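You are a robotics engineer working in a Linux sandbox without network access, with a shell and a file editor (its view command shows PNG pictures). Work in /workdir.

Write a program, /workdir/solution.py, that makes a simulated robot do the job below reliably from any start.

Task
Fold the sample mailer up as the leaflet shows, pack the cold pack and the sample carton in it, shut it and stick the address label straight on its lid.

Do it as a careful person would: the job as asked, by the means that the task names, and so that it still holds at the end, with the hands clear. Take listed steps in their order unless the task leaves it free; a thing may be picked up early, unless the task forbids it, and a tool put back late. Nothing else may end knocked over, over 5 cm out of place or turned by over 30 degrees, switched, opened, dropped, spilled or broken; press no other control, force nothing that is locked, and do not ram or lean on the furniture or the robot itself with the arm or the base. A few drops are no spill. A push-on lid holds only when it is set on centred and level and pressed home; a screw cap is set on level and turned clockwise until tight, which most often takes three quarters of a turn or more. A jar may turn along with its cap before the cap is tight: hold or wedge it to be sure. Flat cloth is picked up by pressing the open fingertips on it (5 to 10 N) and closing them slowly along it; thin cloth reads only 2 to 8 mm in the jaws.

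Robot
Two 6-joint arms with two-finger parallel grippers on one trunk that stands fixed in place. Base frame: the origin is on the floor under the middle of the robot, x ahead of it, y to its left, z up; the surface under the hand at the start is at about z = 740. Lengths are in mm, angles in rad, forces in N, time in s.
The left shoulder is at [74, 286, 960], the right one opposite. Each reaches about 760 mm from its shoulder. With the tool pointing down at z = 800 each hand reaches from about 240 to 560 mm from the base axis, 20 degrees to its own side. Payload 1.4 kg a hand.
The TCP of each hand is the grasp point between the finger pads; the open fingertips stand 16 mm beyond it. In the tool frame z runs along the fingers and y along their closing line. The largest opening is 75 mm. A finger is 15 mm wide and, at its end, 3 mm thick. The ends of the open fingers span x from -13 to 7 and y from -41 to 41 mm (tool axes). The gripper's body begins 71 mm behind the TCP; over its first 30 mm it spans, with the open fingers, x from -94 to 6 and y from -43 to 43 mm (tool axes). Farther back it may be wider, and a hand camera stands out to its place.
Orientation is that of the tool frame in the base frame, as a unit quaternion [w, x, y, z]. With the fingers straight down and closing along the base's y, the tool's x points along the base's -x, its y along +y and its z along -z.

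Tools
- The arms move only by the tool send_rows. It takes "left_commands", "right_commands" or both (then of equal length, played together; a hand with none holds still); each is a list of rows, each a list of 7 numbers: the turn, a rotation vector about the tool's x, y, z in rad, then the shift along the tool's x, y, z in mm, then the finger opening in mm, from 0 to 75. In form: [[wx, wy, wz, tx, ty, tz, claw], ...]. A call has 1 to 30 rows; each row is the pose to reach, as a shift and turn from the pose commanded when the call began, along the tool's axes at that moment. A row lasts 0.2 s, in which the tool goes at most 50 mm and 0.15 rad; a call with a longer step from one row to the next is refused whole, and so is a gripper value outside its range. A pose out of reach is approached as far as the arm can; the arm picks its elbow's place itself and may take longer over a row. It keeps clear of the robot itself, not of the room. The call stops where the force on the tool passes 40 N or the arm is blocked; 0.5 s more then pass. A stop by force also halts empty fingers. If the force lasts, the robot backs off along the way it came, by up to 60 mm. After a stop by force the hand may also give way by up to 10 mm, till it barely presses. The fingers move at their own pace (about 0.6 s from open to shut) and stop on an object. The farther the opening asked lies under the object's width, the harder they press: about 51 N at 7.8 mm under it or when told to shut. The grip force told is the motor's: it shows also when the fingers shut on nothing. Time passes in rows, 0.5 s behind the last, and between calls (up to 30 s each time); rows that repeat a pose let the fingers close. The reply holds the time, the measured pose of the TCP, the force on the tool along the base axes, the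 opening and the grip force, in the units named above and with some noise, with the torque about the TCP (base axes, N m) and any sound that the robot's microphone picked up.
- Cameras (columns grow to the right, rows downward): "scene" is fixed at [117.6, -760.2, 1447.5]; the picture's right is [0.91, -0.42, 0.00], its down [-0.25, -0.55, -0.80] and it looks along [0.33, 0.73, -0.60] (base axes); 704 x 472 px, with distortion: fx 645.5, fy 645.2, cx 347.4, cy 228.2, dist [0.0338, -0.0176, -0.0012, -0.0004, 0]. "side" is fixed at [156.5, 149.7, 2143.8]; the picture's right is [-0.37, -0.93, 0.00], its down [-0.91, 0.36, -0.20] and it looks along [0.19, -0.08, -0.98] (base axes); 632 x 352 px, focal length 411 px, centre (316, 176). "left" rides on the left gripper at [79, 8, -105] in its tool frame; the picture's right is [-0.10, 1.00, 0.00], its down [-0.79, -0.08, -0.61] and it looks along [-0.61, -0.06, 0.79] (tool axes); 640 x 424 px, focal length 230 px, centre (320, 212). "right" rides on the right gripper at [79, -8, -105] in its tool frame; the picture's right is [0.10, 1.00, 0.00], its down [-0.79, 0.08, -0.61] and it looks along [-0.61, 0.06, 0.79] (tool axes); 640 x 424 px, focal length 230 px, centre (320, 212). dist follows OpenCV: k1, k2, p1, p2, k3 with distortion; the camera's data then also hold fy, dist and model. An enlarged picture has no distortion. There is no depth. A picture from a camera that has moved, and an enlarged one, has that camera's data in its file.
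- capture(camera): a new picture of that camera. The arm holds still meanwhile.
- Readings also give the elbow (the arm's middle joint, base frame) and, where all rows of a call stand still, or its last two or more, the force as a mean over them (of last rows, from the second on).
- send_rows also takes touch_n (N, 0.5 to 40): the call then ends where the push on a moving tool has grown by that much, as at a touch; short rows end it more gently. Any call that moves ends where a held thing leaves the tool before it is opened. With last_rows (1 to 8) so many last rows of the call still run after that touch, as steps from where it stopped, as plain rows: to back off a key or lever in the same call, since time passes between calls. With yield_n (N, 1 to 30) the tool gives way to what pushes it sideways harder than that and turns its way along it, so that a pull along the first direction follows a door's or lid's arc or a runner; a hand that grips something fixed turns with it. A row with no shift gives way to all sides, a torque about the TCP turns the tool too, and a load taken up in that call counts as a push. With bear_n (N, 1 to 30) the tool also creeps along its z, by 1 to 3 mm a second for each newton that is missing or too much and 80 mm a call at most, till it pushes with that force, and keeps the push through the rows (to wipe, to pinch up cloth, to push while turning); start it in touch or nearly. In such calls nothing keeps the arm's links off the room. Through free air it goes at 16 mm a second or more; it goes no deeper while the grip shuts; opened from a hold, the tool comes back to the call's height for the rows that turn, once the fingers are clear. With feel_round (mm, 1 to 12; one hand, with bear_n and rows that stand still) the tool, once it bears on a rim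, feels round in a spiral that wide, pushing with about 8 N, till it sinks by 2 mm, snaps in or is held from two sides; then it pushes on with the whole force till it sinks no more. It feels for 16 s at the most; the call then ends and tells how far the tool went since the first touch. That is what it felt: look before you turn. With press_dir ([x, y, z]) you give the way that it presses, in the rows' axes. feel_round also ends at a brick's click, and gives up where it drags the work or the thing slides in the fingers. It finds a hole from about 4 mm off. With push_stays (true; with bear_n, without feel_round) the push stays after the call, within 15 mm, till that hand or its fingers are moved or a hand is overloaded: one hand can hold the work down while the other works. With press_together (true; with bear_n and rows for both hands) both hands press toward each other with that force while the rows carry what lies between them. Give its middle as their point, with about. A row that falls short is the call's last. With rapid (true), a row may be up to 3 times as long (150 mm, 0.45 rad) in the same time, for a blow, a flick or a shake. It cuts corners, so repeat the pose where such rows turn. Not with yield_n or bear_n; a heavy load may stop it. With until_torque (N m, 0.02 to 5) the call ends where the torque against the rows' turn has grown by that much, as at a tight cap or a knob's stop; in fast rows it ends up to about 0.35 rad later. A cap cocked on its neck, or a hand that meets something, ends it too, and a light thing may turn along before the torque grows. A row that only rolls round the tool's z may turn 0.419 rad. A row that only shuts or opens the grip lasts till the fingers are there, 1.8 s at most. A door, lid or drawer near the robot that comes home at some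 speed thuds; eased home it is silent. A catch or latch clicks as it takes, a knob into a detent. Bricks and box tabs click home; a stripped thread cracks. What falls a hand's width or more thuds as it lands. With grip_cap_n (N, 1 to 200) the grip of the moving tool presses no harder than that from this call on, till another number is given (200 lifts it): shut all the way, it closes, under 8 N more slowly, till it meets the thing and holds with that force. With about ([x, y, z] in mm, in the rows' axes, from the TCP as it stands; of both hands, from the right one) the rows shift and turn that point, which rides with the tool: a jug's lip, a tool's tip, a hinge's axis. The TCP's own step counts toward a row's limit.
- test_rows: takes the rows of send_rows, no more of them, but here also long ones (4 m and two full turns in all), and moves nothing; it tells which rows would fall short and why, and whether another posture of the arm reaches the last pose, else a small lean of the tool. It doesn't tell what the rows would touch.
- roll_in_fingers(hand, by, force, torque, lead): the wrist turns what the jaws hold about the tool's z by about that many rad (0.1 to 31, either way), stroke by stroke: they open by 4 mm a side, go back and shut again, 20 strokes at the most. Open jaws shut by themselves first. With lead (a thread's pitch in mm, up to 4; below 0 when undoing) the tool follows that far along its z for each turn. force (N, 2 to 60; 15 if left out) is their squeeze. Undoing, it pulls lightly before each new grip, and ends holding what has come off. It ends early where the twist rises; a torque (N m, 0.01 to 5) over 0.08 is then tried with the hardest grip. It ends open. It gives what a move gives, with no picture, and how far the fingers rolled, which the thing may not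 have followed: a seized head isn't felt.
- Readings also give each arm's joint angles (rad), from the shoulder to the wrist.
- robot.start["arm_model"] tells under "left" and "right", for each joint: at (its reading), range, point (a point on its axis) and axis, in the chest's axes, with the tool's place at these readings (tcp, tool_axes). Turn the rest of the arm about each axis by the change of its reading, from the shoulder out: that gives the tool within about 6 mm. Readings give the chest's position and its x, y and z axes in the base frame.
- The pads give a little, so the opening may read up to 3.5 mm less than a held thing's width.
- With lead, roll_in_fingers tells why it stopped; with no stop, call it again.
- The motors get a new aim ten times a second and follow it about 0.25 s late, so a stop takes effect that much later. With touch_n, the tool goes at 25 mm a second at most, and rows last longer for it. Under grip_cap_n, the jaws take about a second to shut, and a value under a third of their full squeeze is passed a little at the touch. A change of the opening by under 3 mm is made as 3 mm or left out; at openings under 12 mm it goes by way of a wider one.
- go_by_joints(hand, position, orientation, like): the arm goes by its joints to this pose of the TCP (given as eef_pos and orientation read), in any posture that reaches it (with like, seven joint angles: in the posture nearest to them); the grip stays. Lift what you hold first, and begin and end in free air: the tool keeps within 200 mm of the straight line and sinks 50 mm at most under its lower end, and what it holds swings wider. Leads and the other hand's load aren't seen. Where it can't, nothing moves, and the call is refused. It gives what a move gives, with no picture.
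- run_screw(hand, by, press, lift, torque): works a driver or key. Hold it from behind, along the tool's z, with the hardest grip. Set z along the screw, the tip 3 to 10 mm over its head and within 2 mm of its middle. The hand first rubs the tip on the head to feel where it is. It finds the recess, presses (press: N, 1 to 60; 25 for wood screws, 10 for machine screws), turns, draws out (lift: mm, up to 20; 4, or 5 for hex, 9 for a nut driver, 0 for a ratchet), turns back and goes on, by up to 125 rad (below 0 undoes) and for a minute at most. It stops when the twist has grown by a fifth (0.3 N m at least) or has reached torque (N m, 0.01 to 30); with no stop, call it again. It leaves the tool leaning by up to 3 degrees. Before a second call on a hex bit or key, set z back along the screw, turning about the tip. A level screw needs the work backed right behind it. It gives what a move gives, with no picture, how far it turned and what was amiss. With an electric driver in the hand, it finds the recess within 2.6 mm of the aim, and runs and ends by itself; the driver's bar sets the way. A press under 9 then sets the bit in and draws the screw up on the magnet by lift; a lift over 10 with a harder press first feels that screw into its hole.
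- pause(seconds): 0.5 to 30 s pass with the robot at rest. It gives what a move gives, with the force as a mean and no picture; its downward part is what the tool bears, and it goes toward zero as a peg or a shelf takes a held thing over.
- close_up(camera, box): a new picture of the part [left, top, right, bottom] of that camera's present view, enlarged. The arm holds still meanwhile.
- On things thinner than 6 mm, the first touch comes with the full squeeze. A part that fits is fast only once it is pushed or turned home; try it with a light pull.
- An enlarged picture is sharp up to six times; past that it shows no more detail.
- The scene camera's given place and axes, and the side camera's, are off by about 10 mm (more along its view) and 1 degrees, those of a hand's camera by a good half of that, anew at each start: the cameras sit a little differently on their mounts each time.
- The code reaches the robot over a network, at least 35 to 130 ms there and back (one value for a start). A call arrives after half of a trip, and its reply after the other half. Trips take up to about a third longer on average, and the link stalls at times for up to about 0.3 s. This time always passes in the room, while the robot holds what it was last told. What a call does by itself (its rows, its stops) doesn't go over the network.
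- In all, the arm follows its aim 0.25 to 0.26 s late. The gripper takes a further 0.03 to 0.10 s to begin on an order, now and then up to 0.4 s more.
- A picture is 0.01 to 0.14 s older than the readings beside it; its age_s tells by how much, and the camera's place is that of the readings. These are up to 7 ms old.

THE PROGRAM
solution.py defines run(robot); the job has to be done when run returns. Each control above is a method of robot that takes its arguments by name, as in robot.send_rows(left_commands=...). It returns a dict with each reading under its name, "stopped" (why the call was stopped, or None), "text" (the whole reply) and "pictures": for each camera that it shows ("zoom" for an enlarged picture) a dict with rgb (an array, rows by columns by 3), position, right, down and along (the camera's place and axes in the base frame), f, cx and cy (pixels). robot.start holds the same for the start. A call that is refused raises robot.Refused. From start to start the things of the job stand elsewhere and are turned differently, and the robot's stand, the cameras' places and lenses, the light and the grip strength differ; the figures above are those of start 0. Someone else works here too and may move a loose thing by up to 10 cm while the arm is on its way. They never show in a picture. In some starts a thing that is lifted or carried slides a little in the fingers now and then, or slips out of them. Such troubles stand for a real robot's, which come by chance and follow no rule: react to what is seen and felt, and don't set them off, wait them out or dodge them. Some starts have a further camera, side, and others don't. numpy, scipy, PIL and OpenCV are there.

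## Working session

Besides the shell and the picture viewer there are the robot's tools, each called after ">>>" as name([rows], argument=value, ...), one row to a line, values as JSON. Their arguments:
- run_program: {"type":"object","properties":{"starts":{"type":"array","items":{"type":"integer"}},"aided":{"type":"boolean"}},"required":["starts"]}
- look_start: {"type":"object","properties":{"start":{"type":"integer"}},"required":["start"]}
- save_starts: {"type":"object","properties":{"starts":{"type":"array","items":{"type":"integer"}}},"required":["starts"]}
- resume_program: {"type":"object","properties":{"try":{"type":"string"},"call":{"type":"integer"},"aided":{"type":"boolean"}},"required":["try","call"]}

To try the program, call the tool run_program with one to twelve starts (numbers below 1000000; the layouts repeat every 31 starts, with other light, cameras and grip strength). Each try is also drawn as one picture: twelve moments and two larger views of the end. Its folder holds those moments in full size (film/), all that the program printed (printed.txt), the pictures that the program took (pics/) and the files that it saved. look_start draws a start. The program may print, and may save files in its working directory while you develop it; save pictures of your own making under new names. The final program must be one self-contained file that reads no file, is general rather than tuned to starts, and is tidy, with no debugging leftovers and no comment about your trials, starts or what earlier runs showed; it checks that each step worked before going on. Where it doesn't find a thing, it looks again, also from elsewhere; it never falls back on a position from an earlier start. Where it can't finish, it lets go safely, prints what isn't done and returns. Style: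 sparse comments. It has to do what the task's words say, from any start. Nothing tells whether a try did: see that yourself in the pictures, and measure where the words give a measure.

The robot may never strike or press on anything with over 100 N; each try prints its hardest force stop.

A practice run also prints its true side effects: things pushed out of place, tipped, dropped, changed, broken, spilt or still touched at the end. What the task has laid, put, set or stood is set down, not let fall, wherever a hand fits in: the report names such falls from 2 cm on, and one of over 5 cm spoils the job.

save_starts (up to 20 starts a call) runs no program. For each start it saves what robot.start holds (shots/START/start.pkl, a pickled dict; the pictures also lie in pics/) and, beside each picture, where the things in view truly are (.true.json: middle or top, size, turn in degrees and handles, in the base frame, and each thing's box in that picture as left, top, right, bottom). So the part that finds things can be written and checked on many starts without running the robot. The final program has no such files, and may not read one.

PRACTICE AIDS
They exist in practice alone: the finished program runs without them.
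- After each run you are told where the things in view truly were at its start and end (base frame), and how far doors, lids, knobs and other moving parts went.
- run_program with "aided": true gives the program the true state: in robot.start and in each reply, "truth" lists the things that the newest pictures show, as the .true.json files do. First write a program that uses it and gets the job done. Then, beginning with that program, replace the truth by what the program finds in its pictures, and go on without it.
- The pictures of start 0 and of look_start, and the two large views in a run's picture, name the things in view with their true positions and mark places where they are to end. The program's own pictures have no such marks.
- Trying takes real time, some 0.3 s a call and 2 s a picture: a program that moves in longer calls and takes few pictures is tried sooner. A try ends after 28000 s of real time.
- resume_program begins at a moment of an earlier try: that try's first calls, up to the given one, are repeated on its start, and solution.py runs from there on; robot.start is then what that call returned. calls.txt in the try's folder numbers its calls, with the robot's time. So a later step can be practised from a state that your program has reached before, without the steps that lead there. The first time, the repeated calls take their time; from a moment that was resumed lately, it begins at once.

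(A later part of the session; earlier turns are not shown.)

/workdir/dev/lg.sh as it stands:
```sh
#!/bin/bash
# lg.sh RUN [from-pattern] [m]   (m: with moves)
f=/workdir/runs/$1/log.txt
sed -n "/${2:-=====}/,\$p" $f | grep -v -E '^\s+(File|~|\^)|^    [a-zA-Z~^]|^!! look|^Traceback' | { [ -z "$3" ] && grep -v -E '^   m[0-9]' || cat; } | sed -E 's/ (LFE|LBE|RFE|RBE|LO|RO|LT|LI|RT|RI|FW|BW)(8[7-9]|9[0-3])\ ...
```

```bash
cd /workdir; dev/lg.sh 094_start9 '===== 7' m | sed -E 's/ dq.*//' | cut -c1-180 | head -230; grep -E "^sites|edge" runs/094_start9/log.txt
```

```text
===== 7 folding the lid's flaps
> fold_flaps 579
 m580 hold_lid r [-151 88 151] lag [2 2 3] F [0 0 0] g40
 look 584 lies_still share 0.64 moved (-2.2 1.0 -0.6) err (-0.7 -0.5 0.3) | | off RW+21 LID-13 TK+12 LT+18 LW+19
 m585 hold_lid r [-62 78 120] lag [-2 0 -5] F [0 0 0] g40
 m586 hold_lid r [-62 78 120] lag [-1 -2 -5] F [0 0 0] g2
 m587 lookout l [-101 -7 215] lag [0 -3 -4] F [0 0 0] g60
 look 591 hold_lid share 0.59 moved (-11.6 -0.0 0.3) err (0.1 0.6 -0.6) | LID-9 | off RW+22 TK+16 LT+18
> fold_flap 591 left tuck
 m592 fold_flap l [-105 157 224] lag [-2 2 -1] F [0 0 0] g75
 m593 fold_flap l [-63 172 202] lag [-1 5 2] F [0 0 0] g75
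 m594 fold_flap l [-50 84 169] lag [17 -6 20] F [0 1 -6] g52
 m595 fold_flap l [-50 82 164] lag [17 -8 17] F [0 1 -4] g48
 gaps 47.9 2.7
> release_flap 595 left tuck
 m596 release_flap l [-109 107 237] lag [-1 -2 1] F [0 0 0] g75
 gaps 74.9 2.3
 m597 lookout l [-101 -7 215] lag [-1 0 -1] F [0 0 0] g60
 look 601 fold_flaps share 0.58 moved (14.6 -9.4 7.5) err (0.1 0.1 -0.7) | LID-8 RW8 | off RW+13 TK-6 BW-5 LT+17
> fold_flap 601 left left wing
 m602 fold_flap l [-169 122 127] lag [0 -1 0] F [0 0 0] g75
 m603 fold_flap l [-125 138 110] lag [3 -1 0] F [0 0 0] g75
 m604 fold_flap l [-43 73 118] lag [17 -23 -2] F [0 0 0] g23
 m605 fold_flap l [-39 76 116] lag [11 -15 1] F [0 0 0] g0
 gaps 0.0 2.3
 m606 fold_flaps r [-160 76 151] lag [-1 -4 0] F [0 0 0] g40
 look 610 fold_flaps share 0.75 moved (17.8 0.2 4.9) err (1.4 -0.6 0.3) | LW29 RW3 | off LW+143 RW+19 LT+18
> fold_flap 610 right right wing
> take_front_left 610
 m611 take_front l [-83 -59 90] lag [2 2 2] F [0 0 0] g38
 look 615 lies_still share 0.20 moved (37.6 -5.1 10.7) err (-3.5 10.5 -8.5) | LW42 RW3 | off RW+20 LW+131 LT+16
 m616 lookout l [-101 -7 215] lag [-1 1 0] F [0 0 0] g60
 look 620 take_front share 0.27 moved (43.0 -6.9 13.3) err (0.0 5.9 -5.0) | LW29 RW3 | off RW+19 LW+150 LID-10 LT+17
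 look 624 take_front share 0.64 moved (44.8 -12.0 18.5) err (0.1 0.5 0.2) | LW29 RW3 | off LW+142 LID-6 LT+16
 m625 take_front l [-83 -59 90] lag [1 0 0] F [0 0 0] g38
 m626 take_front l [-42 -59 33] lag [-3 -1 -1] F [0 0 0] g38
 m627 take_front l [-42 -59 33] lag [-3 0 0] F [0 0 -4] g2
 m628 take_front l [-42 -59 33] lag [-2 1 1] F [0 0 -6] g2
 m629 shove r [-283 -381 200] lag [1 -1 1] F [0 0 0] g40
 m630 shove l [-114 13 38] lag [0 -2 2] F [0 0 0] g2
 m633 settle 3 [-1.7 -1. 2. ] [1.8 -0.5 1.8]
 m634 shove l [-39 -59 33] lag [-1 1 0] F [0 0 -6] g2
 m635 lookout r [-101 -7 215] lag [-3 0 -2] F [0 0 0] g60
 look 639 shove share 0.72 moved (-1.0 -0.0 0.6) err (0.1 -0.1 0.7) | LW29 RW3 | off LT+16 LW+142
 m640 pull_to_site l [-42 -59 33] lag [-1 0 0] F [0 0 -3] g2
 m641 pull_to_site l [-86 -59 94] lag [-3 1 -1] F [0 0 0] g38
 m642 lookout l [-101 -7 215] lag [0 -2 0] F [0 0 0] g60
 look 646 pull_to_site share 0.82 moved (-2.6 1.3 0.1) err (0.5 0.1 0.4) | LW29 RW3 | off LW+143 LT+15
 m647 fold_flap l [-430 -94 200] lag [-2 2 -1] F [0 0 0] g60
 m648 fold_flap r [-169 109 131] lag [-2 4 4] F [0 0 0] g75
 look 651 lies_still ri sc si share 0.75 moved (-1.8 0.6 0.3) err (-1.6 0.8 0.5) | RW3
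 m652 fold_flap r [-125 125 114] lag [1 -1 0] F [0 0 0] g75
 m653 fold_flap r [-43 52 116] lag [2 -7 -2] F [0 0 0] g23
 m654 fold_flap r [-39 55 116] lag [1 -7 -4] F [0 0 0] g0
 gaps 60.0 0.0
 look 657 fold_flaps ri sc si share 0.68 moved (-22.6 -20.6 -10.6) err (-0.6 1.1 0.4) | LID2 LW29 RW5 | off RW+167 LW+143 LT+15
> release_flap 657 left left wing
 m661 release_flap l [-151 45 133] lag [2 -4 2] F [0 0 0] g75
 gaps 74.9 0.0
> release_flap 661 right right wing
 m663 release_flap r [-151 45 133] lag [-1 -2 -4] F [0 0 0] g75
 gaps 74.9 74.9
 m664 lookout l [-101 -7 215] lag [0 0 -1] F [0 0 0] g60
 m665 lookout r [-101 -7 215] lag [-1 1 -2] F [0 0 0] g60
 look 669 fold_flaps share 0.85 moved (-3.3 -16.1 -25.7) err (0.4 0.5 0.3) | LW22 RW4 | off LID+7 LT+14
!! failed fold_flaps gaps 60.0 59.7 BW86 LID9 LFE84 LBE84 LT103 LI83 LW25 RFE83 RI96 RW9
> fold_flaps 669
> take_front_left 669
 m670 take_front r [-528 180 200] lag [0 -1 0] F [0 0 0] g60
 m671 take_front l [-83 -60 90] lag [1 -2 2] F [0 0 0] g38
 look 674 lies_still le sc si share 0.86 moved (-0.7 -1.0 -0.0) err (-0.2 -0.4 0.3) | LW22 | off LT+13
 m675 take_front l [-42 -59 33] lag [1 1 -1] F [0 0 0] g38
 m676 take_front l [-42 -59 33] lag [1 -2 0] F [0 0 -4] g2
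 m677 take_front l [-42 -59 33] lag [1 0 0] F [0 0 -6] g2
 m678 shove l [4 -25 38] lag [-3 5 3] F [0 0 0] g2
 m680 settle 2 [5.6 -0.1 3. ] [1.7 0.1 0.9]
 m681 shove l [-43 -58 33] lag [2 3 1] F [0 0 -6] g2
 m682 lookout r [-101 -7 215] lag [-3 -3 -2] F [0 0 0] g60
 look 686 shove share 0.81 moved (-0.7 -0.2 -0.2) err (0.0 0.1 0.6) | LW22 RW4 | off LT+13
 m687 pull_to_site l [-42 -59 33] lag [1 2 0] F [0 0 -3] g2
 m688 pull_to_site l [-86 -60 94] lag [-2 -1 -1] F [0 0 0] g38
 m689 lookout l [-101 -7 215] lag [0 -1 -2] F [0 0 0] g60
 look 693 pull_to_site share 0.88 moved (0.6 0.2 -0.1) err (0.6 0.1 0.2) | LW22 RW4
 m694 hold_lid l [-432 -100 200] lag [-3 2 0] F [0 0 0] g60
 m695 hold_lid r [-151 56 154] lag [2 0 5] F [0 0 0] g40
 look 698 lies_still ri sc si share 0.75 moved (1.4 0.8 0.7) err (1.9 0.9 0.9) | RW4
 m699 hold_lid r [-62 59 122] lag [1 -1 -3] F [0 0 0] g40
 m700 hold_lid r [-62 59 122] lag [1 -1 -2] F [0 0 0] g2
 m701 lookout l [-101 -7 215] lag [-3 -2 -2] F [0 0 0] g60
 look 705 hold_lid share 0.84 moved (-0.6 5.9 0.6) err (-0.3 0.5 0.3) | LID5 LW22 RW2
> fold_flap 705 left tuck
 m706 fold_flap l [-105 91 239] lag [1 -1 0] F [0 0 0] g75
 m707 fold_flap l [-63 107 217] lag [1 1 0] F [0 0 0] g75
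 m708 fold_flap l [-50 37 158] lag [1 -9 -3] F [0 3 -5] g52
 m709 fold_flap l [-50 38 154] lag [0 -7 -2] F [0 3 -4] g48
 gaps 47.9 2.3
> release_flap 709 left tuck
 m710 release_flap l [-109 41 233] lag [0 -4 0] F [0 0 0] g75
 gaps 74.9 2.3
 m711 lookout l [-101 -7 215] lag [-1 -1 1] F [0 0 0] g60
 look 715 fold_flaps share 0.82 moved (-1.5 1.7 0.8) err (-0.4 0.6 0.5) | LID6 TK72 LW22 RW2
> fold_flap 715 left left wing
 m716 fold_flap l [-169 97 135] lag [1 2 2] F [0 0 0] g75
 m717 fold_flap l [-125 113 118] lag [-1 1 0] F [0 0 0] g75
 m718 fold_flap l [-43 47 114] lag [2 -1 0] F [0 0 0] g23
 m719 fold_flap l [-39 49 115] lag [3 0 2] F [0 0 0] g7
 gaps 7.2 2.3
 m720 fold_flaps r [-154 45 154] lag [-1 -4 -4] F [0 0 0] g40
 look 724 fold_flaps share 0.74 moved (8.0 -2.1 2.1) err (1.0 -0.4 0.1) | TK72 LW172 RW2 | off LID+12
> fold_flap 724 right right wing
 m725 fold_flap r [-169 93 136] lag [1 -2 -4] F [0 0 0] g75
 m726 fold_flap r [-125 109 119] lag [2 0 0] F [0 0 0] g75
 m727 fold_flap r [-43 43 112] lag [6 -5 -3] F [0 0 0] g23
 m728 fold_flap r [-39 46 114] lag [9 -8 0] F [0 0 0] g7
 gaps 6.1 6.8
 look 732 fold_flaps share 0.82 moved (1.8 -2.4 -0.4) err (0.1 -0.1 0.6) | TK72 LW172 RW172 | off LID+13
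> release_flap 732 left left wing
 m733 release_flap l [-151 41 126] lag [1 -2 1] F [0 0 0] g75
 gaps 74.9 6.1
> release_flap 733 right right wing
 m734 release_flap r [-151 41 126] lag [1 -4 1] F [0 0 0] g75
 gaps 74.9 74.9
 m735 lookout l [-101 -7 215] lag [0 1 -1] F [0 0 0] g60
 m736 lookout r [-101 -7 215] lag [-1 2 -1] F [0 0 0] g60
 look 740 fold_flaps share 0.90 moved (-11.7 4.0 -4.0) err (0.4 0.6 0.2) | TK72 LW84 RW102
CK 8 call 740 pics 259
===== 8 shutting the lid
> shut_lid 740
 m741 shut_lid l [-426 -114 200] lag [-1 3 0] F [0 0 0] g60
 m742 shut_lid r [-86 -25 111] lag [1 0 0] F [0 0 0] g0
 look 745 lies_still ri sc si share 0.82 moved (-1.8 0.3 -0.1) err (-1.2 0.9 0.0) | TK72 LW84 RW102
 m746 shut_lid r [-86 -25 78] lag [2 4 3] F [0 0 0] g0
 m747 shut_lid r [-86 -25 66] lag [25 7 43] F [0 0 -12] g0
 m748 shut_lid l [-34 37 212] lag [2 3 2] F [0 0 0] g75
 m749 shut_lid l [-22 37 163] lag [7 1 1] F [0 0 0] g75
 m751 shut_lid l [-22 -35 147] lag [-2 1 -1] F [0 0 0] g75
 m752 shut_lid l [-24 -28 132] lag [-2 1 -1] F [0 0 0] g75
 m755 settle 3 [1. 2.1 -0.9] [-1.6 -0.9 -0.2]
 m756 shut_lid l [-23 -31 122] lag [5 5 3] F [0 0 0] g67
 m757 shut_lid l [-21 -13 113] lag [5 2 -1] F [0 0 0] g47
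 m758 shut_lid l [-26 -30 76] lag [0 -22 -34] F [0 -1 -1] g49
!! stop in shut_lid<run stopped in row 12 (left hand): the held thing left the tool; the commanded pose is now the measured one
 m761 shut_lid l [-21 -29 123] lag [5 17 9] F [0 -2 -2] g70
 m762 shut_lid l [-22 -59 66] lag [5 -35 -16] F [0 0 -10] g75
 m763 shut_lid l [-22 -59 96] lag [2 -11 -5] F [0 0 0] g74
 m764 shut_lid r [-86 -25 96] lag [3 -3 7] F [0 0 0] g0
 m766 lookout r [-135 -16 200] lag [1 1 0] F [0 0 0] g60
 m767 shut_lid r [-511 -192 200] lag [-1 1 1] F [0 0 0] g60
 m769 shut_lid l [-22 -42 111] lag [1 -6 -4] F [0 0 0] g48
 look 772 lies_still le sc si share 0.20 moved (-10.3 -39.4 1.9) err (0.8 34.7 0.9) | TK70 LW88 RW102 | off LID+90 TK+20 RW-12
 m773 lookout l [-101 -7 215] lag [0 -1 -2] F [0 0 0] g60
 look 776 shut_lid le sc si share 0.20 moved (-13.8 -37.0 -4.6) err (0.6 27.7 0.6) | LID11 TK56 LW88 RW102 | off TK+34 LID+78 RW-12
 look 779 shut_lid le sc si share 0.64 moved (-16.3 -63.8 -5.0) err (0.6 0.8 0.3) | LID11 TK56 LW88 RW102 | off TK+29 LID+75 RW-12
 m780 shut_lid l [-22 -42 111] lag [-1 -2 2] F [0 0 0] g0
 m781 shut_lid l [-22 -42 78] lag [1 -1 -2] F [0 0 0] g0
 m782 shut_lid l [-22 -42 66] lag [10 6 17] F [0 0 -22] g0
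 m783 shut_lid l [-22 -42 96] lag [1 -4 1] F [0 0 0] g0
 m784 lookout l [-101 -7 215] lag [-2 -2 0] F [0 0 0] g60
 m785 lookout r [-101 -7 215] lag [-6 0 2] F [0 0 0] g60
 look 789 shut_lid share 0.65 moved (10.4 12.6 -3.1) err (0.5 0.8 0.1) | LID11 TK64 LW88 RW102 | off TK+25 RW-12 LID+71 RFE-14
!! failed shut_lid gaps 60.4 60.0 LID82 TK89 LFE85 LBE86 LI94 LW90 RFE76 RI96 RW90
> shut_lid 789
 m790 shut_lid l [-408 -120 200] lag [0 1 0] F [0 0 0] g60
 m791 shut_lid r [-86 -25 111] lag [0 1 1] F [0 0 0] g0
 look 794 lies_still ri sc si share 0.76 moved (-1.0 0.2 0.1) err (-0.2 0.8 0.3) | LID11 TK64 LW88 RW102 | off RW-12 RFE-14 TK+27 LID+71
 m795 shut_lid r [-86 -25 78] lag [1 4 1] F [0 0 0] g0
 m796 shut_lid r [-86 -25 66] lag [27 15 36] F [0 0 -12] g0
 m797 shut_lid l [-34 37 212] lag [-9 -10 -1] F [0 0 0] g75
 m798 shut_lid l [-22 37 163] lag [5 3 -3] F [0 0 0] g75
 m800 shut_lid l [-22 -35 147] lag [0 0 0] F [0 0 0] g75
 m801 shut_lid l [-23 -28 129] lag [1 1 -1] F [0 0 0] g72
 m804 settle 3 [1. -0.6 -0.6] [0.5 -0.9 1.5]
 m805 shut_lid l [-23 -30 120] lag [2 5 1] F [0 0 0] g64
 m806 shut_lid l [-21 -13 113] lag [3 10 4] F [0 0 0] g33
 m807 shut_lid l [-24 -33 86] lag [-1 3 2] F [0 -1 -1] g33
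 m808 shut_lid l [-21 -57 85] lag [2 -7 1] F [0 -1 -3] g70
 m809 shut_lid l [-22 -63 66] lag [2 -7 -7] F [0 0 -10] g74
 m810 shut_lid l [-22 -63 96] lag [1 -3 2] F [0 0 0] g75
 m811 shut_lid r [-86 -25 96] lag [0 -2 1] F [0 0 0] g0
 m812 lookout r [-135 -16 200] lag [1 0 1] F [0 0 0] g60
 m813 shut_lid r [-530 -66 200] lag [-1 -1 0] F [0 0 0] g60
 m814 shut_lid l [-22 -42 111] lag [-1 0 -1] F [0 0 0] g0
 look 817 lies_still le sc si share 0.83 moved (-1.7 -0.9 3.1) err (0.2 0.8 0.5) | LID80 TK98 LW89 RW104 | off LID+12 TK-13 RW-14
 m818 lookout l [-101 -7 215] lag [1 0 0] F [0 0 0] g60
 look 821 shut_lid le sc si share 0.85 moved (-2.1 -1.3 3.0) err (-0.2 0.3 0.4) | LID80 TK98 LW89 RW104 | off RW-14
 m822 shut_lid l [-22 -42 111] lag [0 0 1] F [0 0 0] g0
 m823 shut_lid l [-22 -42 78] lag [2 2 -5] F [0 0 0] g0
 m824 shut_lid l [-22 -42 66] lag [5 6 -7] F [0 0 -22] g0
 m825 shut_lid l [-22 -42 96] lag [2 1 2] F [0 0 0] g0
 m826 lookout l [-101 -7 215] lag [0 1 1] F [0 0 0] g60
 m827 lookout r [-101 -7 215] lag [-2 1 -1] F [0 0 0] g60
 look 831 shut_lid share 0.83 moved (0.4 0.5 -0.0) err (0.1 0.8 0.4) | LID80 LW89 RW107 | off RW-18
!! failed shut_lid gaps 60.4 59.7 LID81 TK88 LFE86 LBE86 LI94 LW88 RFE82 RI96 RW89
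> shut_lid 831
 m832 shut_lid l [-412 -98 200] lag [-1 2 0] F [0 0 0] g60
 m833 shut_lid r [-86 -25 111] lag [1 0 1] F [0 0 0] g0
 look 836 lies_still ri sc si share 0.86 moved (-1.2 0.4 -0.0) err (-1.1 1.2 0.3) | LID80 TK98 LW89 RW107 | off RW-18
 m837 shut_lid r [-86 -25 78] lag [2 3 1] F [0 0 0] g0
 m838 shut_lid r [-86 -25 66] lag [24 16 36] F [0 0 -12] g0
 m839 shut_lid l [-34 37 212] lag [-4 -1 2] F [0 0 0] g75
 m840 shut_lid l [-22 37 163] lag [1 -2 2] F [0 0 0] g75
 m842 shut_lid l [-22 -35 147] lag [-1 0 -1] F [0 0 0] g75
 m843 shut_lid l [-23 -28 129] lag [1 -1 1] F [0 0 0] g72
 m846 settle 3 [-1.2 -0.5 1. ] [-3.9 2.3 -0.8]
 m847 shut_lid l [-23 -30 120] lag [3 5 3] F [0 0 0] g64
 m848 shut_lid l [-21 -13 113] lag [1 4 3] F [0 0 0] g31
 m849 shut_lid l [-22 -28 84] lag [7 7 -6] F [0 -1 -1] g31
 m850 shut_lid l [-21 -58 92] lag [5 8 5] F [0 -1 -3] g70
 m851 shut_lid l [-22 -66 66] lag [8 5 -11] F [0 0 -10] g74
 m852 shut_lid l [-22 -66 96] lag [-3 -4 0] F [0 0 0] g74
 m853 shut_lid r [-86 -25 96] lag [1 -4 -1] F [0 0 0] g0
 m854 lookout r [-135 -16 200] lag [1 -1 1] F [0 0 0] g60
 m855 shut_lid r [-528 -93 200] lag [4 -5 -6] F [0 0 0] g60
 m856 shut_lid l [-22 -42 111] lag [1 0 2] F [0 0 0] g0
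 look 859 lies_still le sc si share 0.84 moved (4.1 8.0 -2.2) err (0.3 0.7 0.4) | LID82 TK96 LW89 RW111 | off TK-13 LID+10 RW-21
 m860 lookout l [-101 -7 215] lag [0 -3 -1] F [0 0 0] g60
 look 863 shut_lid le sc si share 0.84 moved (3.8 7.9 -2.3) err (-0.1 0.7 0.4) | LID82 TK96 LW89 RW111 | off RW-21
 m864 shut_lid l [-22 -42 111] lag [-1 0 3] F [0 0 0] g0
 m865 shut_lid l [-22 -42 78] lag [1 2 -2] F [0 0 0] g0
!! stop in shut_lid<run stopped in row 8 (left hand): the force on the tool passed its limit at 86 N (the readings are from after the 
 m867 shut_lid l [-27 -49 62] lag [0 0 0] F [0 0 -22] g0
!! failed hold_left gaps 0.0 59.7 LID83 TK85 LFE85 LBE86 LW90 RFE82 RI96 RW90
 m868 shut_lid l [-27 -49 92] lag [0 1 4] F [0 0 0] g0
 m870 shut_lid l [-22 -42 111] lag [0 -1 -1] F [0 0 0] g0
 look 873 lies_still le sc si share 0.82 moved (-1.5 1.0 -0.3) err (-0.6 0.7 0.5) | LID91 TK89 LW89 RW133 | off LID-6 RW-43
 m874 shut_lid l [-22 -42 78] lag [3 2 3] F [0 0 0] g0
 m875 shut_lid l [-22 -42 66] lag [4 5 8] F [0 0 -22] g0
 m876 shut_lid l [-22 -42 96] lag [1 -2 1] F [0 0 0] g0
 m877 lookout l [-101 -7 215] lag [2 0 -1] F [0 0 0] g60
 m879 lookout r [-101 -7 215] lag [-3 0 -1] F [0 0 0] g60
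leaflet (710 208 -6.0) edge (218 94 0.0)
sites (380 50 -90.0) (380 50 -90.0) (380 50 -90.0) (425 -60 -100.0) (418 -60 -90.0) (418 -60 -90.0) (372 50 -84.0)
```

```bash
cd /workdir && wc -l src/*.py && ls runs | tail -12 && nproc && free -g
```

```text
   218 src/a_geom.py
   211 src/b_arm.py
   269 src/c_vis.py
   109 src/d_cal.py
    72 src/e_box.py
   161 src/e_fit.py
   140 src/f_room.py
    88 src/f_way.py
   283 src/g_bench.py
   261 src/h_setup.py
   358 src/i_fold.py
   133 src/j_pack.py
   114 src/k_shut.py
   130 src/l_label.py
    41 src/m_run.py
  2588 total
091_start0
091_start5
092_start0
092_start5
093_start15
093_start21
093_start3
093_start9
094_start1
094_start13
094_start20
094_start9
2
               total        used        free      shared  buff/cache   available
Mem:               3           0           3           0           0           3
Swap:              0           0           0
```

```bash
cd /workdir && cat src/k_shut.py
```

```text
# ---------------------------------------------------------------- shutting the lid

@insisting("the lid could not be gripped")
def hold_lid(b):
    grip = frame("lid", b.angles) @ inv(frame("lid", {"back": 90})) @ tool((-62, 59, 122), 0, 70)
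    b.approach("right", 40, backed(grip, 95), to(grip, 12, hold=1))
    b.do("right", [to(claw=0, hold=4)])
    held = b.pinches("right")
    if not held:
        b.let_go("right", 40, 95)
    b.look(["left"], "lid")
    return held


def flap_leg(b, crease, angle):
    """The leg that brings a flap of the lid to this angle with one finger, the other one behind the lid."""
    model = crease.replace("right", "left")
    angles, gap = {**b.angles, model: angle}, np.interp(angle, (80, 115, 140, 172), (75, 52, 38, 8))
    x, y, tilt, lever = (-48, 278.8, 64, 42) if crease == "tuck" else (-114.7, 174, 70, 38)
    T = tool(spot(model, angles, x, y, 0), np.interp(angle, (40, 140), (20, 0)), tilt)
    T = T @ shift(0, gap / 2 + np.interp(angle, (0, 60, 120), (7, 3, 0)), 0)
    return to(T, 9, frame(model, angles)[:3, 2] * b.moment(crease, angle) / lever * np.interp(angle, (115, 140), (1, 0)), claw=gap)


FLAP_STAGES = (0, 20, 40, 60, 70, 80, 90, 102, 115, 128, 140, 156)


def fold_flap(b, hand, crease):
    """Bends a flap toward the lid and keeps both between the fingers; a wing is pressed flat."""
    end = 122 if crease == "tuck" else 172
    start = flap_leg(b, crease, min(-28, b.angles[crease] - 20))[0]
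    b.approach(hand, 75, backed(start, 50), to(start, 15))
    b.do(hand, [flap_leg(b, crease, k) for k in FLAP_STAGES if k < end - 5], braced=True)
    T, _, push, claw, _ = flap_leg(b, crease, end)
    b.do(hand, [to(T, 5, push, claw if crease == "tuck" else 0, hold=4)])
    b.angles[crease] = end


def release_flap(b, hand, crease):
    """Lets the flap spring back slowly, so that it keeps its set."""
    end, rest = b.angles[crease], 0.557 * b.angles[crease]
    legs = [flap_leg(b, crease, k) for k in FLAP_STAGES[::-1] if rest - 30 < k < end - 5]
    b.do(hand, [to(T, 6, claw=claw, hold=1) for T, _, _, claw, _ in legs] + [to(backed(legs[-1][0], 55), 20)])
    b.angles[crease] = rest


@insisting("the lid's flaps do not stay in")
def fold_flaps(b):
    """Folds the wings square. The tuck flap is left wider, for its spring is what keeps the lid shut."""
    fresh = b.angles["right wing"] < 35
    if fresh:
        hold_lid(b)
    else:
        fold_flap(b, "right", "right wing")
    if b.angles["tuck"] < 52:
        fold_flap(b, "left", "tuck")
        release_flap(b, "left", "tuck")
        b.look(["left"], "tuck", "lid")
    fold_flap(b, "left", "left wing")
    if fresh:
        b.let_go("right", 40, 95)
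        b.look([])
        fold_flap(b, "right", "right wing")
    b.look([])
    for hand in HANDS:
        release_flap(b, hand, hand + " wing")
    b.look(HANDS, "lid", "tuck", "left wing", "right wing")
    return min(b.angles["left wing"], b.angles["right wing"]) > 76 and b.angles["tuck"] > 50


@insisting("the lid does not shut")
def shut_lid(b):
    """Lowers the lid with its tuck flap pinched inward, so that this passes behind the front wall."""
    def normal(angle):
        return frame("lid", {"back": 90, "lid": angle})[:3, 2]

    def on_lid(angle, radius, gap, force, lean=0):
        T = tool(spot("lid", {"back": 90, "lid": angle}, -22, 122.2 + radius, 0), 0, 14, 0, lean)
        return to(T @ shift(0, -gap / 2, 0), 7, force * normal(angle), claw=gap)

    def astride(angle, tuck, force, more=0):
        angles = {"back": 90, "lid": angle, "tuck": tuck}
        span = spot("lid", angles, -22, 200, 0) - spot("tuck", angles, -22, 271, 0)
        return on_lid(angle, 77.8, min(75, np.linalg.norm(span) + more), force, np.degrees(np.arctan2(span[2], span[1])))

    def touch():
        _, y, z = tf(b.tip("left"), (0, b.gap("left") / 2, 0))
        return np.degrees(np.arctan2(59 - y, z - 65.5)), np.hypot(59 - y, z - 65.5)

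    b.hold("right", tool((-86, -25, 66), 0, 45, 90), 12)
    start = on_lid(min(0, b.angles["lid"]) - 8, 100, 75, 0)[0]
    b.approach("left", 75, backed(start, 50), to(start, 12))
    b.do("left", [on_lid(k, 100, 75, force) for k, force in ((0, 1), *((k, 2.5) for k in range(10, 71, 10)), (55, 1), (35, 0))], braced=True)
    rest = min(80, b.angles["tuck"])
    over = astride(42, rest, 0, 16)
    b.do("left", [to(backed(over[0], 25), 12, claw=over[3]), over], free=True)
    b.rig.settle("left")
    b.do("left", [astride(48, rest, 0.6, 8)], braced=True)
    b.do("left", [astride(48, k, 0.3) for k in (80, 95, 110, 122)] + [astride(48, 122, 0.3, -5)[:4] + (3,)], braced=True, grip_cap_n=10)
    (angle, radius), grip = touch(), b.tip("left")
    b.do("left", [to(about((0, 59, 64.5), rx(k - angle)) @ grip, 6, 4 * (k - 40) / radius * normal(k)) for k in np.linspace(angle, 70, 4)], braced=True)
    (angle, radius), lean = touch(), np.degrees(np.arcsin(b.tip("left")[2, 1]))
    b.do("left", [on_lid(angle, radius, b.gap("left") + 8, 2.2, lean - 8), on_lid(angle + 1, radius, 52, 2.6, 12), on_lid(angle + 3, radius, 70, 3, 4)], braced=True, grip_cap_n=200)
    b.do("left", [on_lid(83, radius, 75, 5, 2), on_lid(90, radius, 75, 6), to(force=-10 * UP, hold=2)], braced=True)
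    b.angles.update({"lid": 88, "tuck": 90, "left wing": 90, "right wing": 90})
    for hand in HANDS:
        b.lift_off(hand)
    b.lookout("right")
    b.hold("left", tool((-22, -42, 66), 0, 14), 22)
    b.lift_off("left")
    b.look(HANDS, "lid")
    return b.angles["lid"] > 85
```

```bash
cd /workdir && cat src/b_arm.py
```

```text
# ---------------------------------------------------------------- motion

FLEX = np.radians([0, 0.05, 0.1, 0.38, 0.6, 0])
LASH = np.radians([0.175, 0.11, 0.03, 0.095, 0.125, 0.12])


class Arm:
    """One arm: its calibration, and commands that lead the joints by their friction."""

    def __init__(self, hand):
        self.hand = hand
        self.offsets = np.zeros(6)
        self.base = np.eye(4)
        self.mount = camera_mount(hand)
        self.friction, self.trim = np.ones(6), np.zeros(6)
        self.bias = vec(0, -4, 2, 0, 0, 0) / 1000
        self.sense = np.zeros(6)
        self.claw, self.astray = 75.0, False
        self.q = self.aim = self.command = self.goal = None
        self.force = np.zeros(3)
        self.gap = 75.0

    def band(self, q):
        return self.friction * vec(7, 3 + 2.2 * abs(gravity(self.hand, q)[1]), 13, 15, 14.5, 15.5) / 1000 + self.trim

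    def error(self, q, sense):
        return self.offsets + FLEX * gravity(self.hand, q) - LASH * sense

    def true(self, q=None):
        q = self.q if q is None else q
        return self.base @ forward(self.hand, q + self.error(q, self.sense))

    def solids(self):
        """Boxes round the fingers, the gripper, its camera and the links."""
        q, half = self.q + self.error(self.q, self.sense), self.gap / 2
        T, frames = self.true(), [self.base @ F for F in links(self.hand, q)[0]]
        fingers = [solid(T, (back, s * (half - 1), -far), (8, s * (half + thick), -near)) for s in (-1, 1)
                   for back, thick, near, far in ((-14, 8, -1, 18), (-28, 14, 18, 42), (-62, 22, 42, 87))]
        return fingers + [
            solid(T, (-94, -52, -125), (6, 52, -80)), solid(T, (-80, -36, -230), (-8, 36, -125)),
            solid(T, (6, -22, -138), (96, 22, -108)), solid(frames[3], (230, -38, 220), (325, 38, 360)),
            solid(frames[2], (-20, -38, 240), (290, 38, 360)), solid(frames[1], (-25, -45, -40), (65, 45, 290))]

    def solve(self, T):
        q = posture(self.hand, inv(self.base) @ T)
        return q - self.error(q, 0)

    def lead(self, T, force):
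        """The joint command that brings the tip to T and makes it push with the force."""
        q = self.solve(T)
        step = q + LASH * self.sense - self.aim
        self.sense = np.where(step * self.sense < -0.0015, -self.sense, np.where(self.sense == 0, np.sign(step), self.sense))
        q = q + LASH * self.sense
        self.aim = np.where((q - self.aim) * self.sense > 0, q, self.aim)
        self.goal, self.force = T, force
        push = jacobian(self.hand, q) @ force / STIFFNESS
        return np.clip(q + self.band(q) * self.sense + self.bias + push, LOW + 0.005, HIGH - 0.005)

    def learn(self, travel):
        """Refines the friction of the joints that have just run freely."""
        lag = self.command - self.q
        wrong = lag - self.band(self.q) * self.sense - self.bias
        ran = (travel * self.sense > 0.02) & (abs(wrong) < 0.02)
        self.friction += np.where(ran, 0.15 * wrong * self.sense * self.friction / self.band(self.q), 0)
        self.bias += np.where(ran, 0.15 * wrong, 0)


class Rig:
    """Both arms and the cameras."""

    def __init__(self, robot):
        self.robot = robot
        self.arms = {hand: Arm(hand) for hand in HANDS}
        self.mounts = {name: np.eye(4) for name in robot.start["pictures"] if name not in HANDS}
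        self.gains = {name: grey_gains(picture["rgb"]) for name, picture in robot.start["pictures"].items()}
        self.heard = ""
        self.take(robot.start)
        for hand, arm in self.arms.items():
            arm.aim = arm.command = arm.q
            arm.goal = arm.true()
        self.lenses = {name: View(picture, name, self) for name, picture in robot.start["pictures"].items()}

    def take(self, reply):
        self.reply = reply
        self.heard += "".join(row for row in reply["text"].splitlines() if row.startswith("heard"))
        for hand, arm in self.arms.items():
            arm.q = np.delete(reply[hand + "_joint angles"], 2)
            arm.gap = reply[hand + "_finger_gap"]

    def tip(self, hand):
        return self.arms[hand].true()

    def shortfall(self, hand):
        """The force that would still be needed to bring the tip to its goal."""
        arm = self.arms[hand]
        J = jacobian(hand, arm.q)
        give = 1000 * J.T @ (J / STIFFNESS[:, None])
        return np.linalg.solve(give + 1.5 * np.eye(3), (arm.goal - arm.true())[:3, 3])

    def jump(self, hand, T):
        """Goes by the joints; this also tells the commanded pose anew."""
        arm = self.arms[hand]
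        q = arm.solve(T)
        tcp = forward(hand, q) @ inv(TIP)
        self.take(self.robot.go_by_joints(
            hand=hand, position=tcp[:3, 3].tolist(), like=np.insert(q, 2, 0).tolist(),
            orientation=np.roll(Rotation.from_matrix(tcp[:3, :3]).as_quat(), 1).tolist()))
        arm.command, arm.aim, arm.goal, arm.force = q, arm.q, T, np.zeros(3)
        arm.sense, arm.astray = np.sign(q - arm.q), False

    def send(self, commands, **options):
        """Plays joint commands, each with an opening, as rows of both hands together."""
        count = max(len(c) for c in commands.values())
        last = {hand: (self.arms[hand].command, self.arms[hand].claw) for hand in commands}
        steps = []
        for i in range(count):
            now = {hand: c[min(i, len(c) - 1)] for hand, c in commands.items()}
            spans = [apart(forward(h, last[h][0]) @ inv(TIP), forward(h, now[h][0]) @ inv(TIP)) for h in now]
            n = int(max(max(d / 46, a / 0.138) for d, a in spans)) + 1
            for k in range(1, n + 1):
                steps.append({h: (last[h][0] + (now[h][0] - last[h][0]) * k / n, now[h][1]) for h in now})
            last = now
        for i in range(0, len(steps), 30):
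            chunk, rows = steps[i:i + 30], {}
            for hand in commands:
                origin = TIP @ inv(forward(hand, self.arms[hand].command))
                moves = [(origin @ forward(hand, s[hand][0]) @ inv(TIP), s[hand][1]) for s in chunk]
                rows[hand + "_commands"] = [[*rotvec(D[:3, :3]).tolist(), *D[:3, 3].tolist(), float(c)] for D, c in moves]
            self.take(self.robot.send_rows(**rows, **options))
            for hand in commands:
                self.arms[hand].command, self.arms[hand].claw = chunk[-1][hand]
            if self.reply["stopped"]:
                return self.recover(steps[i:])
            short = [self.arms[hand] for hand in commands if f"{hand} hand out of reach" in self.reply["text"]]
            for arm in short:
                arm.command, arm.aim, arm.goal, arm.astray = arm.q + arm.band(arm.q) * arm.sense + arm.bias, arm.q, arm.true(), True
            if short:
                return False
        return True

    def recover(self, steps):
        """After a stop both arms are told where they are. The steps go on if only a thing has left the fingers."""
        slip = re.search(r"row (\d+).*left the tool", self.reply["stopped"])
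        rest = steps[min(int(slip[1]), len(steps) - 1):] if slip else [{}]
        commands = {hand: [step.get(hand, (arm.command, arm.claw)) for step in rest] for hand, arm in self.arms.items()}
        for hand, arm in self.arms.items():
            arm.command, arm.astray = arm.q, True
            if not slip and hand in steps[0]:
                arm.aim, arm.goal = arm.q, arm.true()
        return bool(slip) and self.send(commands)

    def follow(self, hand, legs, free=False, brace=None, **options):
        """Moves the hand through legs made by to(); the hand named as brace pushes back."""
        arm, rows, pushes = self.arms[hand], [], []
        arm.aim, claw = arm.q if free else arm.aim, arm.claw
        for T, step, force, opening, hold in legs:
            T = arm.goal if T is None else T
            claw, begin = claw if opening is None else opening, arm.force
            poses = line(arm.goal, T, step, min(0.11, 0.02 + 0.006 * step)) if step else swing(hand, arm.goal, T)
            poses = poses if len(poses) > 1 or np.linalg.norm(force - begin) < 4 else poses * 2
            for i, P in enumerate(poses):
                rows.append((arm.lead(P, begin + (force - begin) * (i + 1) / len(poses)), claw))
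                pushes.append(arm.force)
            rows += rows[-1:] * hold
            pushes += pushes[-1:] * hold
        commands = {hand: rows}
        if brace:
            holder = self.arms[brace]
            commands[brace] = [(holder.lead(holder.goal, vec(*(-0.55 * push[:2]), holder.force[2])), holder.claw) for push in pushes]
        done = self.send(commands, **options)
        if done and free:
            arm.learn(rows[-1][0] - rows[max(0, len(rows) - 4)][0])
        return done

    def settle(self, hand, within=1.0):
        """Takes out what is left of the error in free air, with each joint's friction as it shows right here."""
        arm = self.arms[hand]
        for _ in range(3):
            if np.linalg.norm(arm.true()[:3, 3] - arm.goal[:3, 3]) < within:
                break
            band = arm.band(arm.q) - arm.trim
            arm.trim = np.clip((arm.command - arm.q - arm.bias) * arm.sense - band, -0.45 * band, 0.6 * band)
            arm.aim = arm.q
            self.send({hand: [(arm.lead(arm.goal, arm.force), arm.claw)] * 2})

    def wait(self, seconds):
        self.take(self.robot.pause(seconds=seconds))

    def look(self, camera):
        return View(self.robot.capture(camera=camera)["pictures"][camera], camera, self)

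    def zoom(self, camera, points):
        """An enlarged picture that takes in the points, or None where the camera does not face them."""
        lens = self.lenses[camera]
        place = self.tip(camera) @ self.arms[camera].mount if camera in HANDS else self.mounts[camera] @ lens.told
        X = tf(inv(place), points)
        uv, size = lens.pixels(X), vec(*lens.size)
        if np.mean((X[:, 2] > 20) & lens.inside(uv)) < 0.2:
            return None
        low, high = np.clip(uv.min(0), 0, size), np.clip(uv.max(0), 0, size)
        half = size * np.clip(((high - low) / size).max(), 0.2, 1) / 2
        middle = np.clip((low + high) / 2, half, size - half)
        box = np.r_[middle - half, middle + half].round().astype(int).tolist()
        return View(self.robot.close_up(camera=camera, box=box)["pictures"]["zoom"], camera, self)


def to(T=None, step=30, force=(0, 0, 0), claw=None, hold=0):
    """A leg of a path: its end, mm a row (0: by the joints), the push at its end, the opening, rows of rest."""
    return T, step, vec(*force), claw, hold
```

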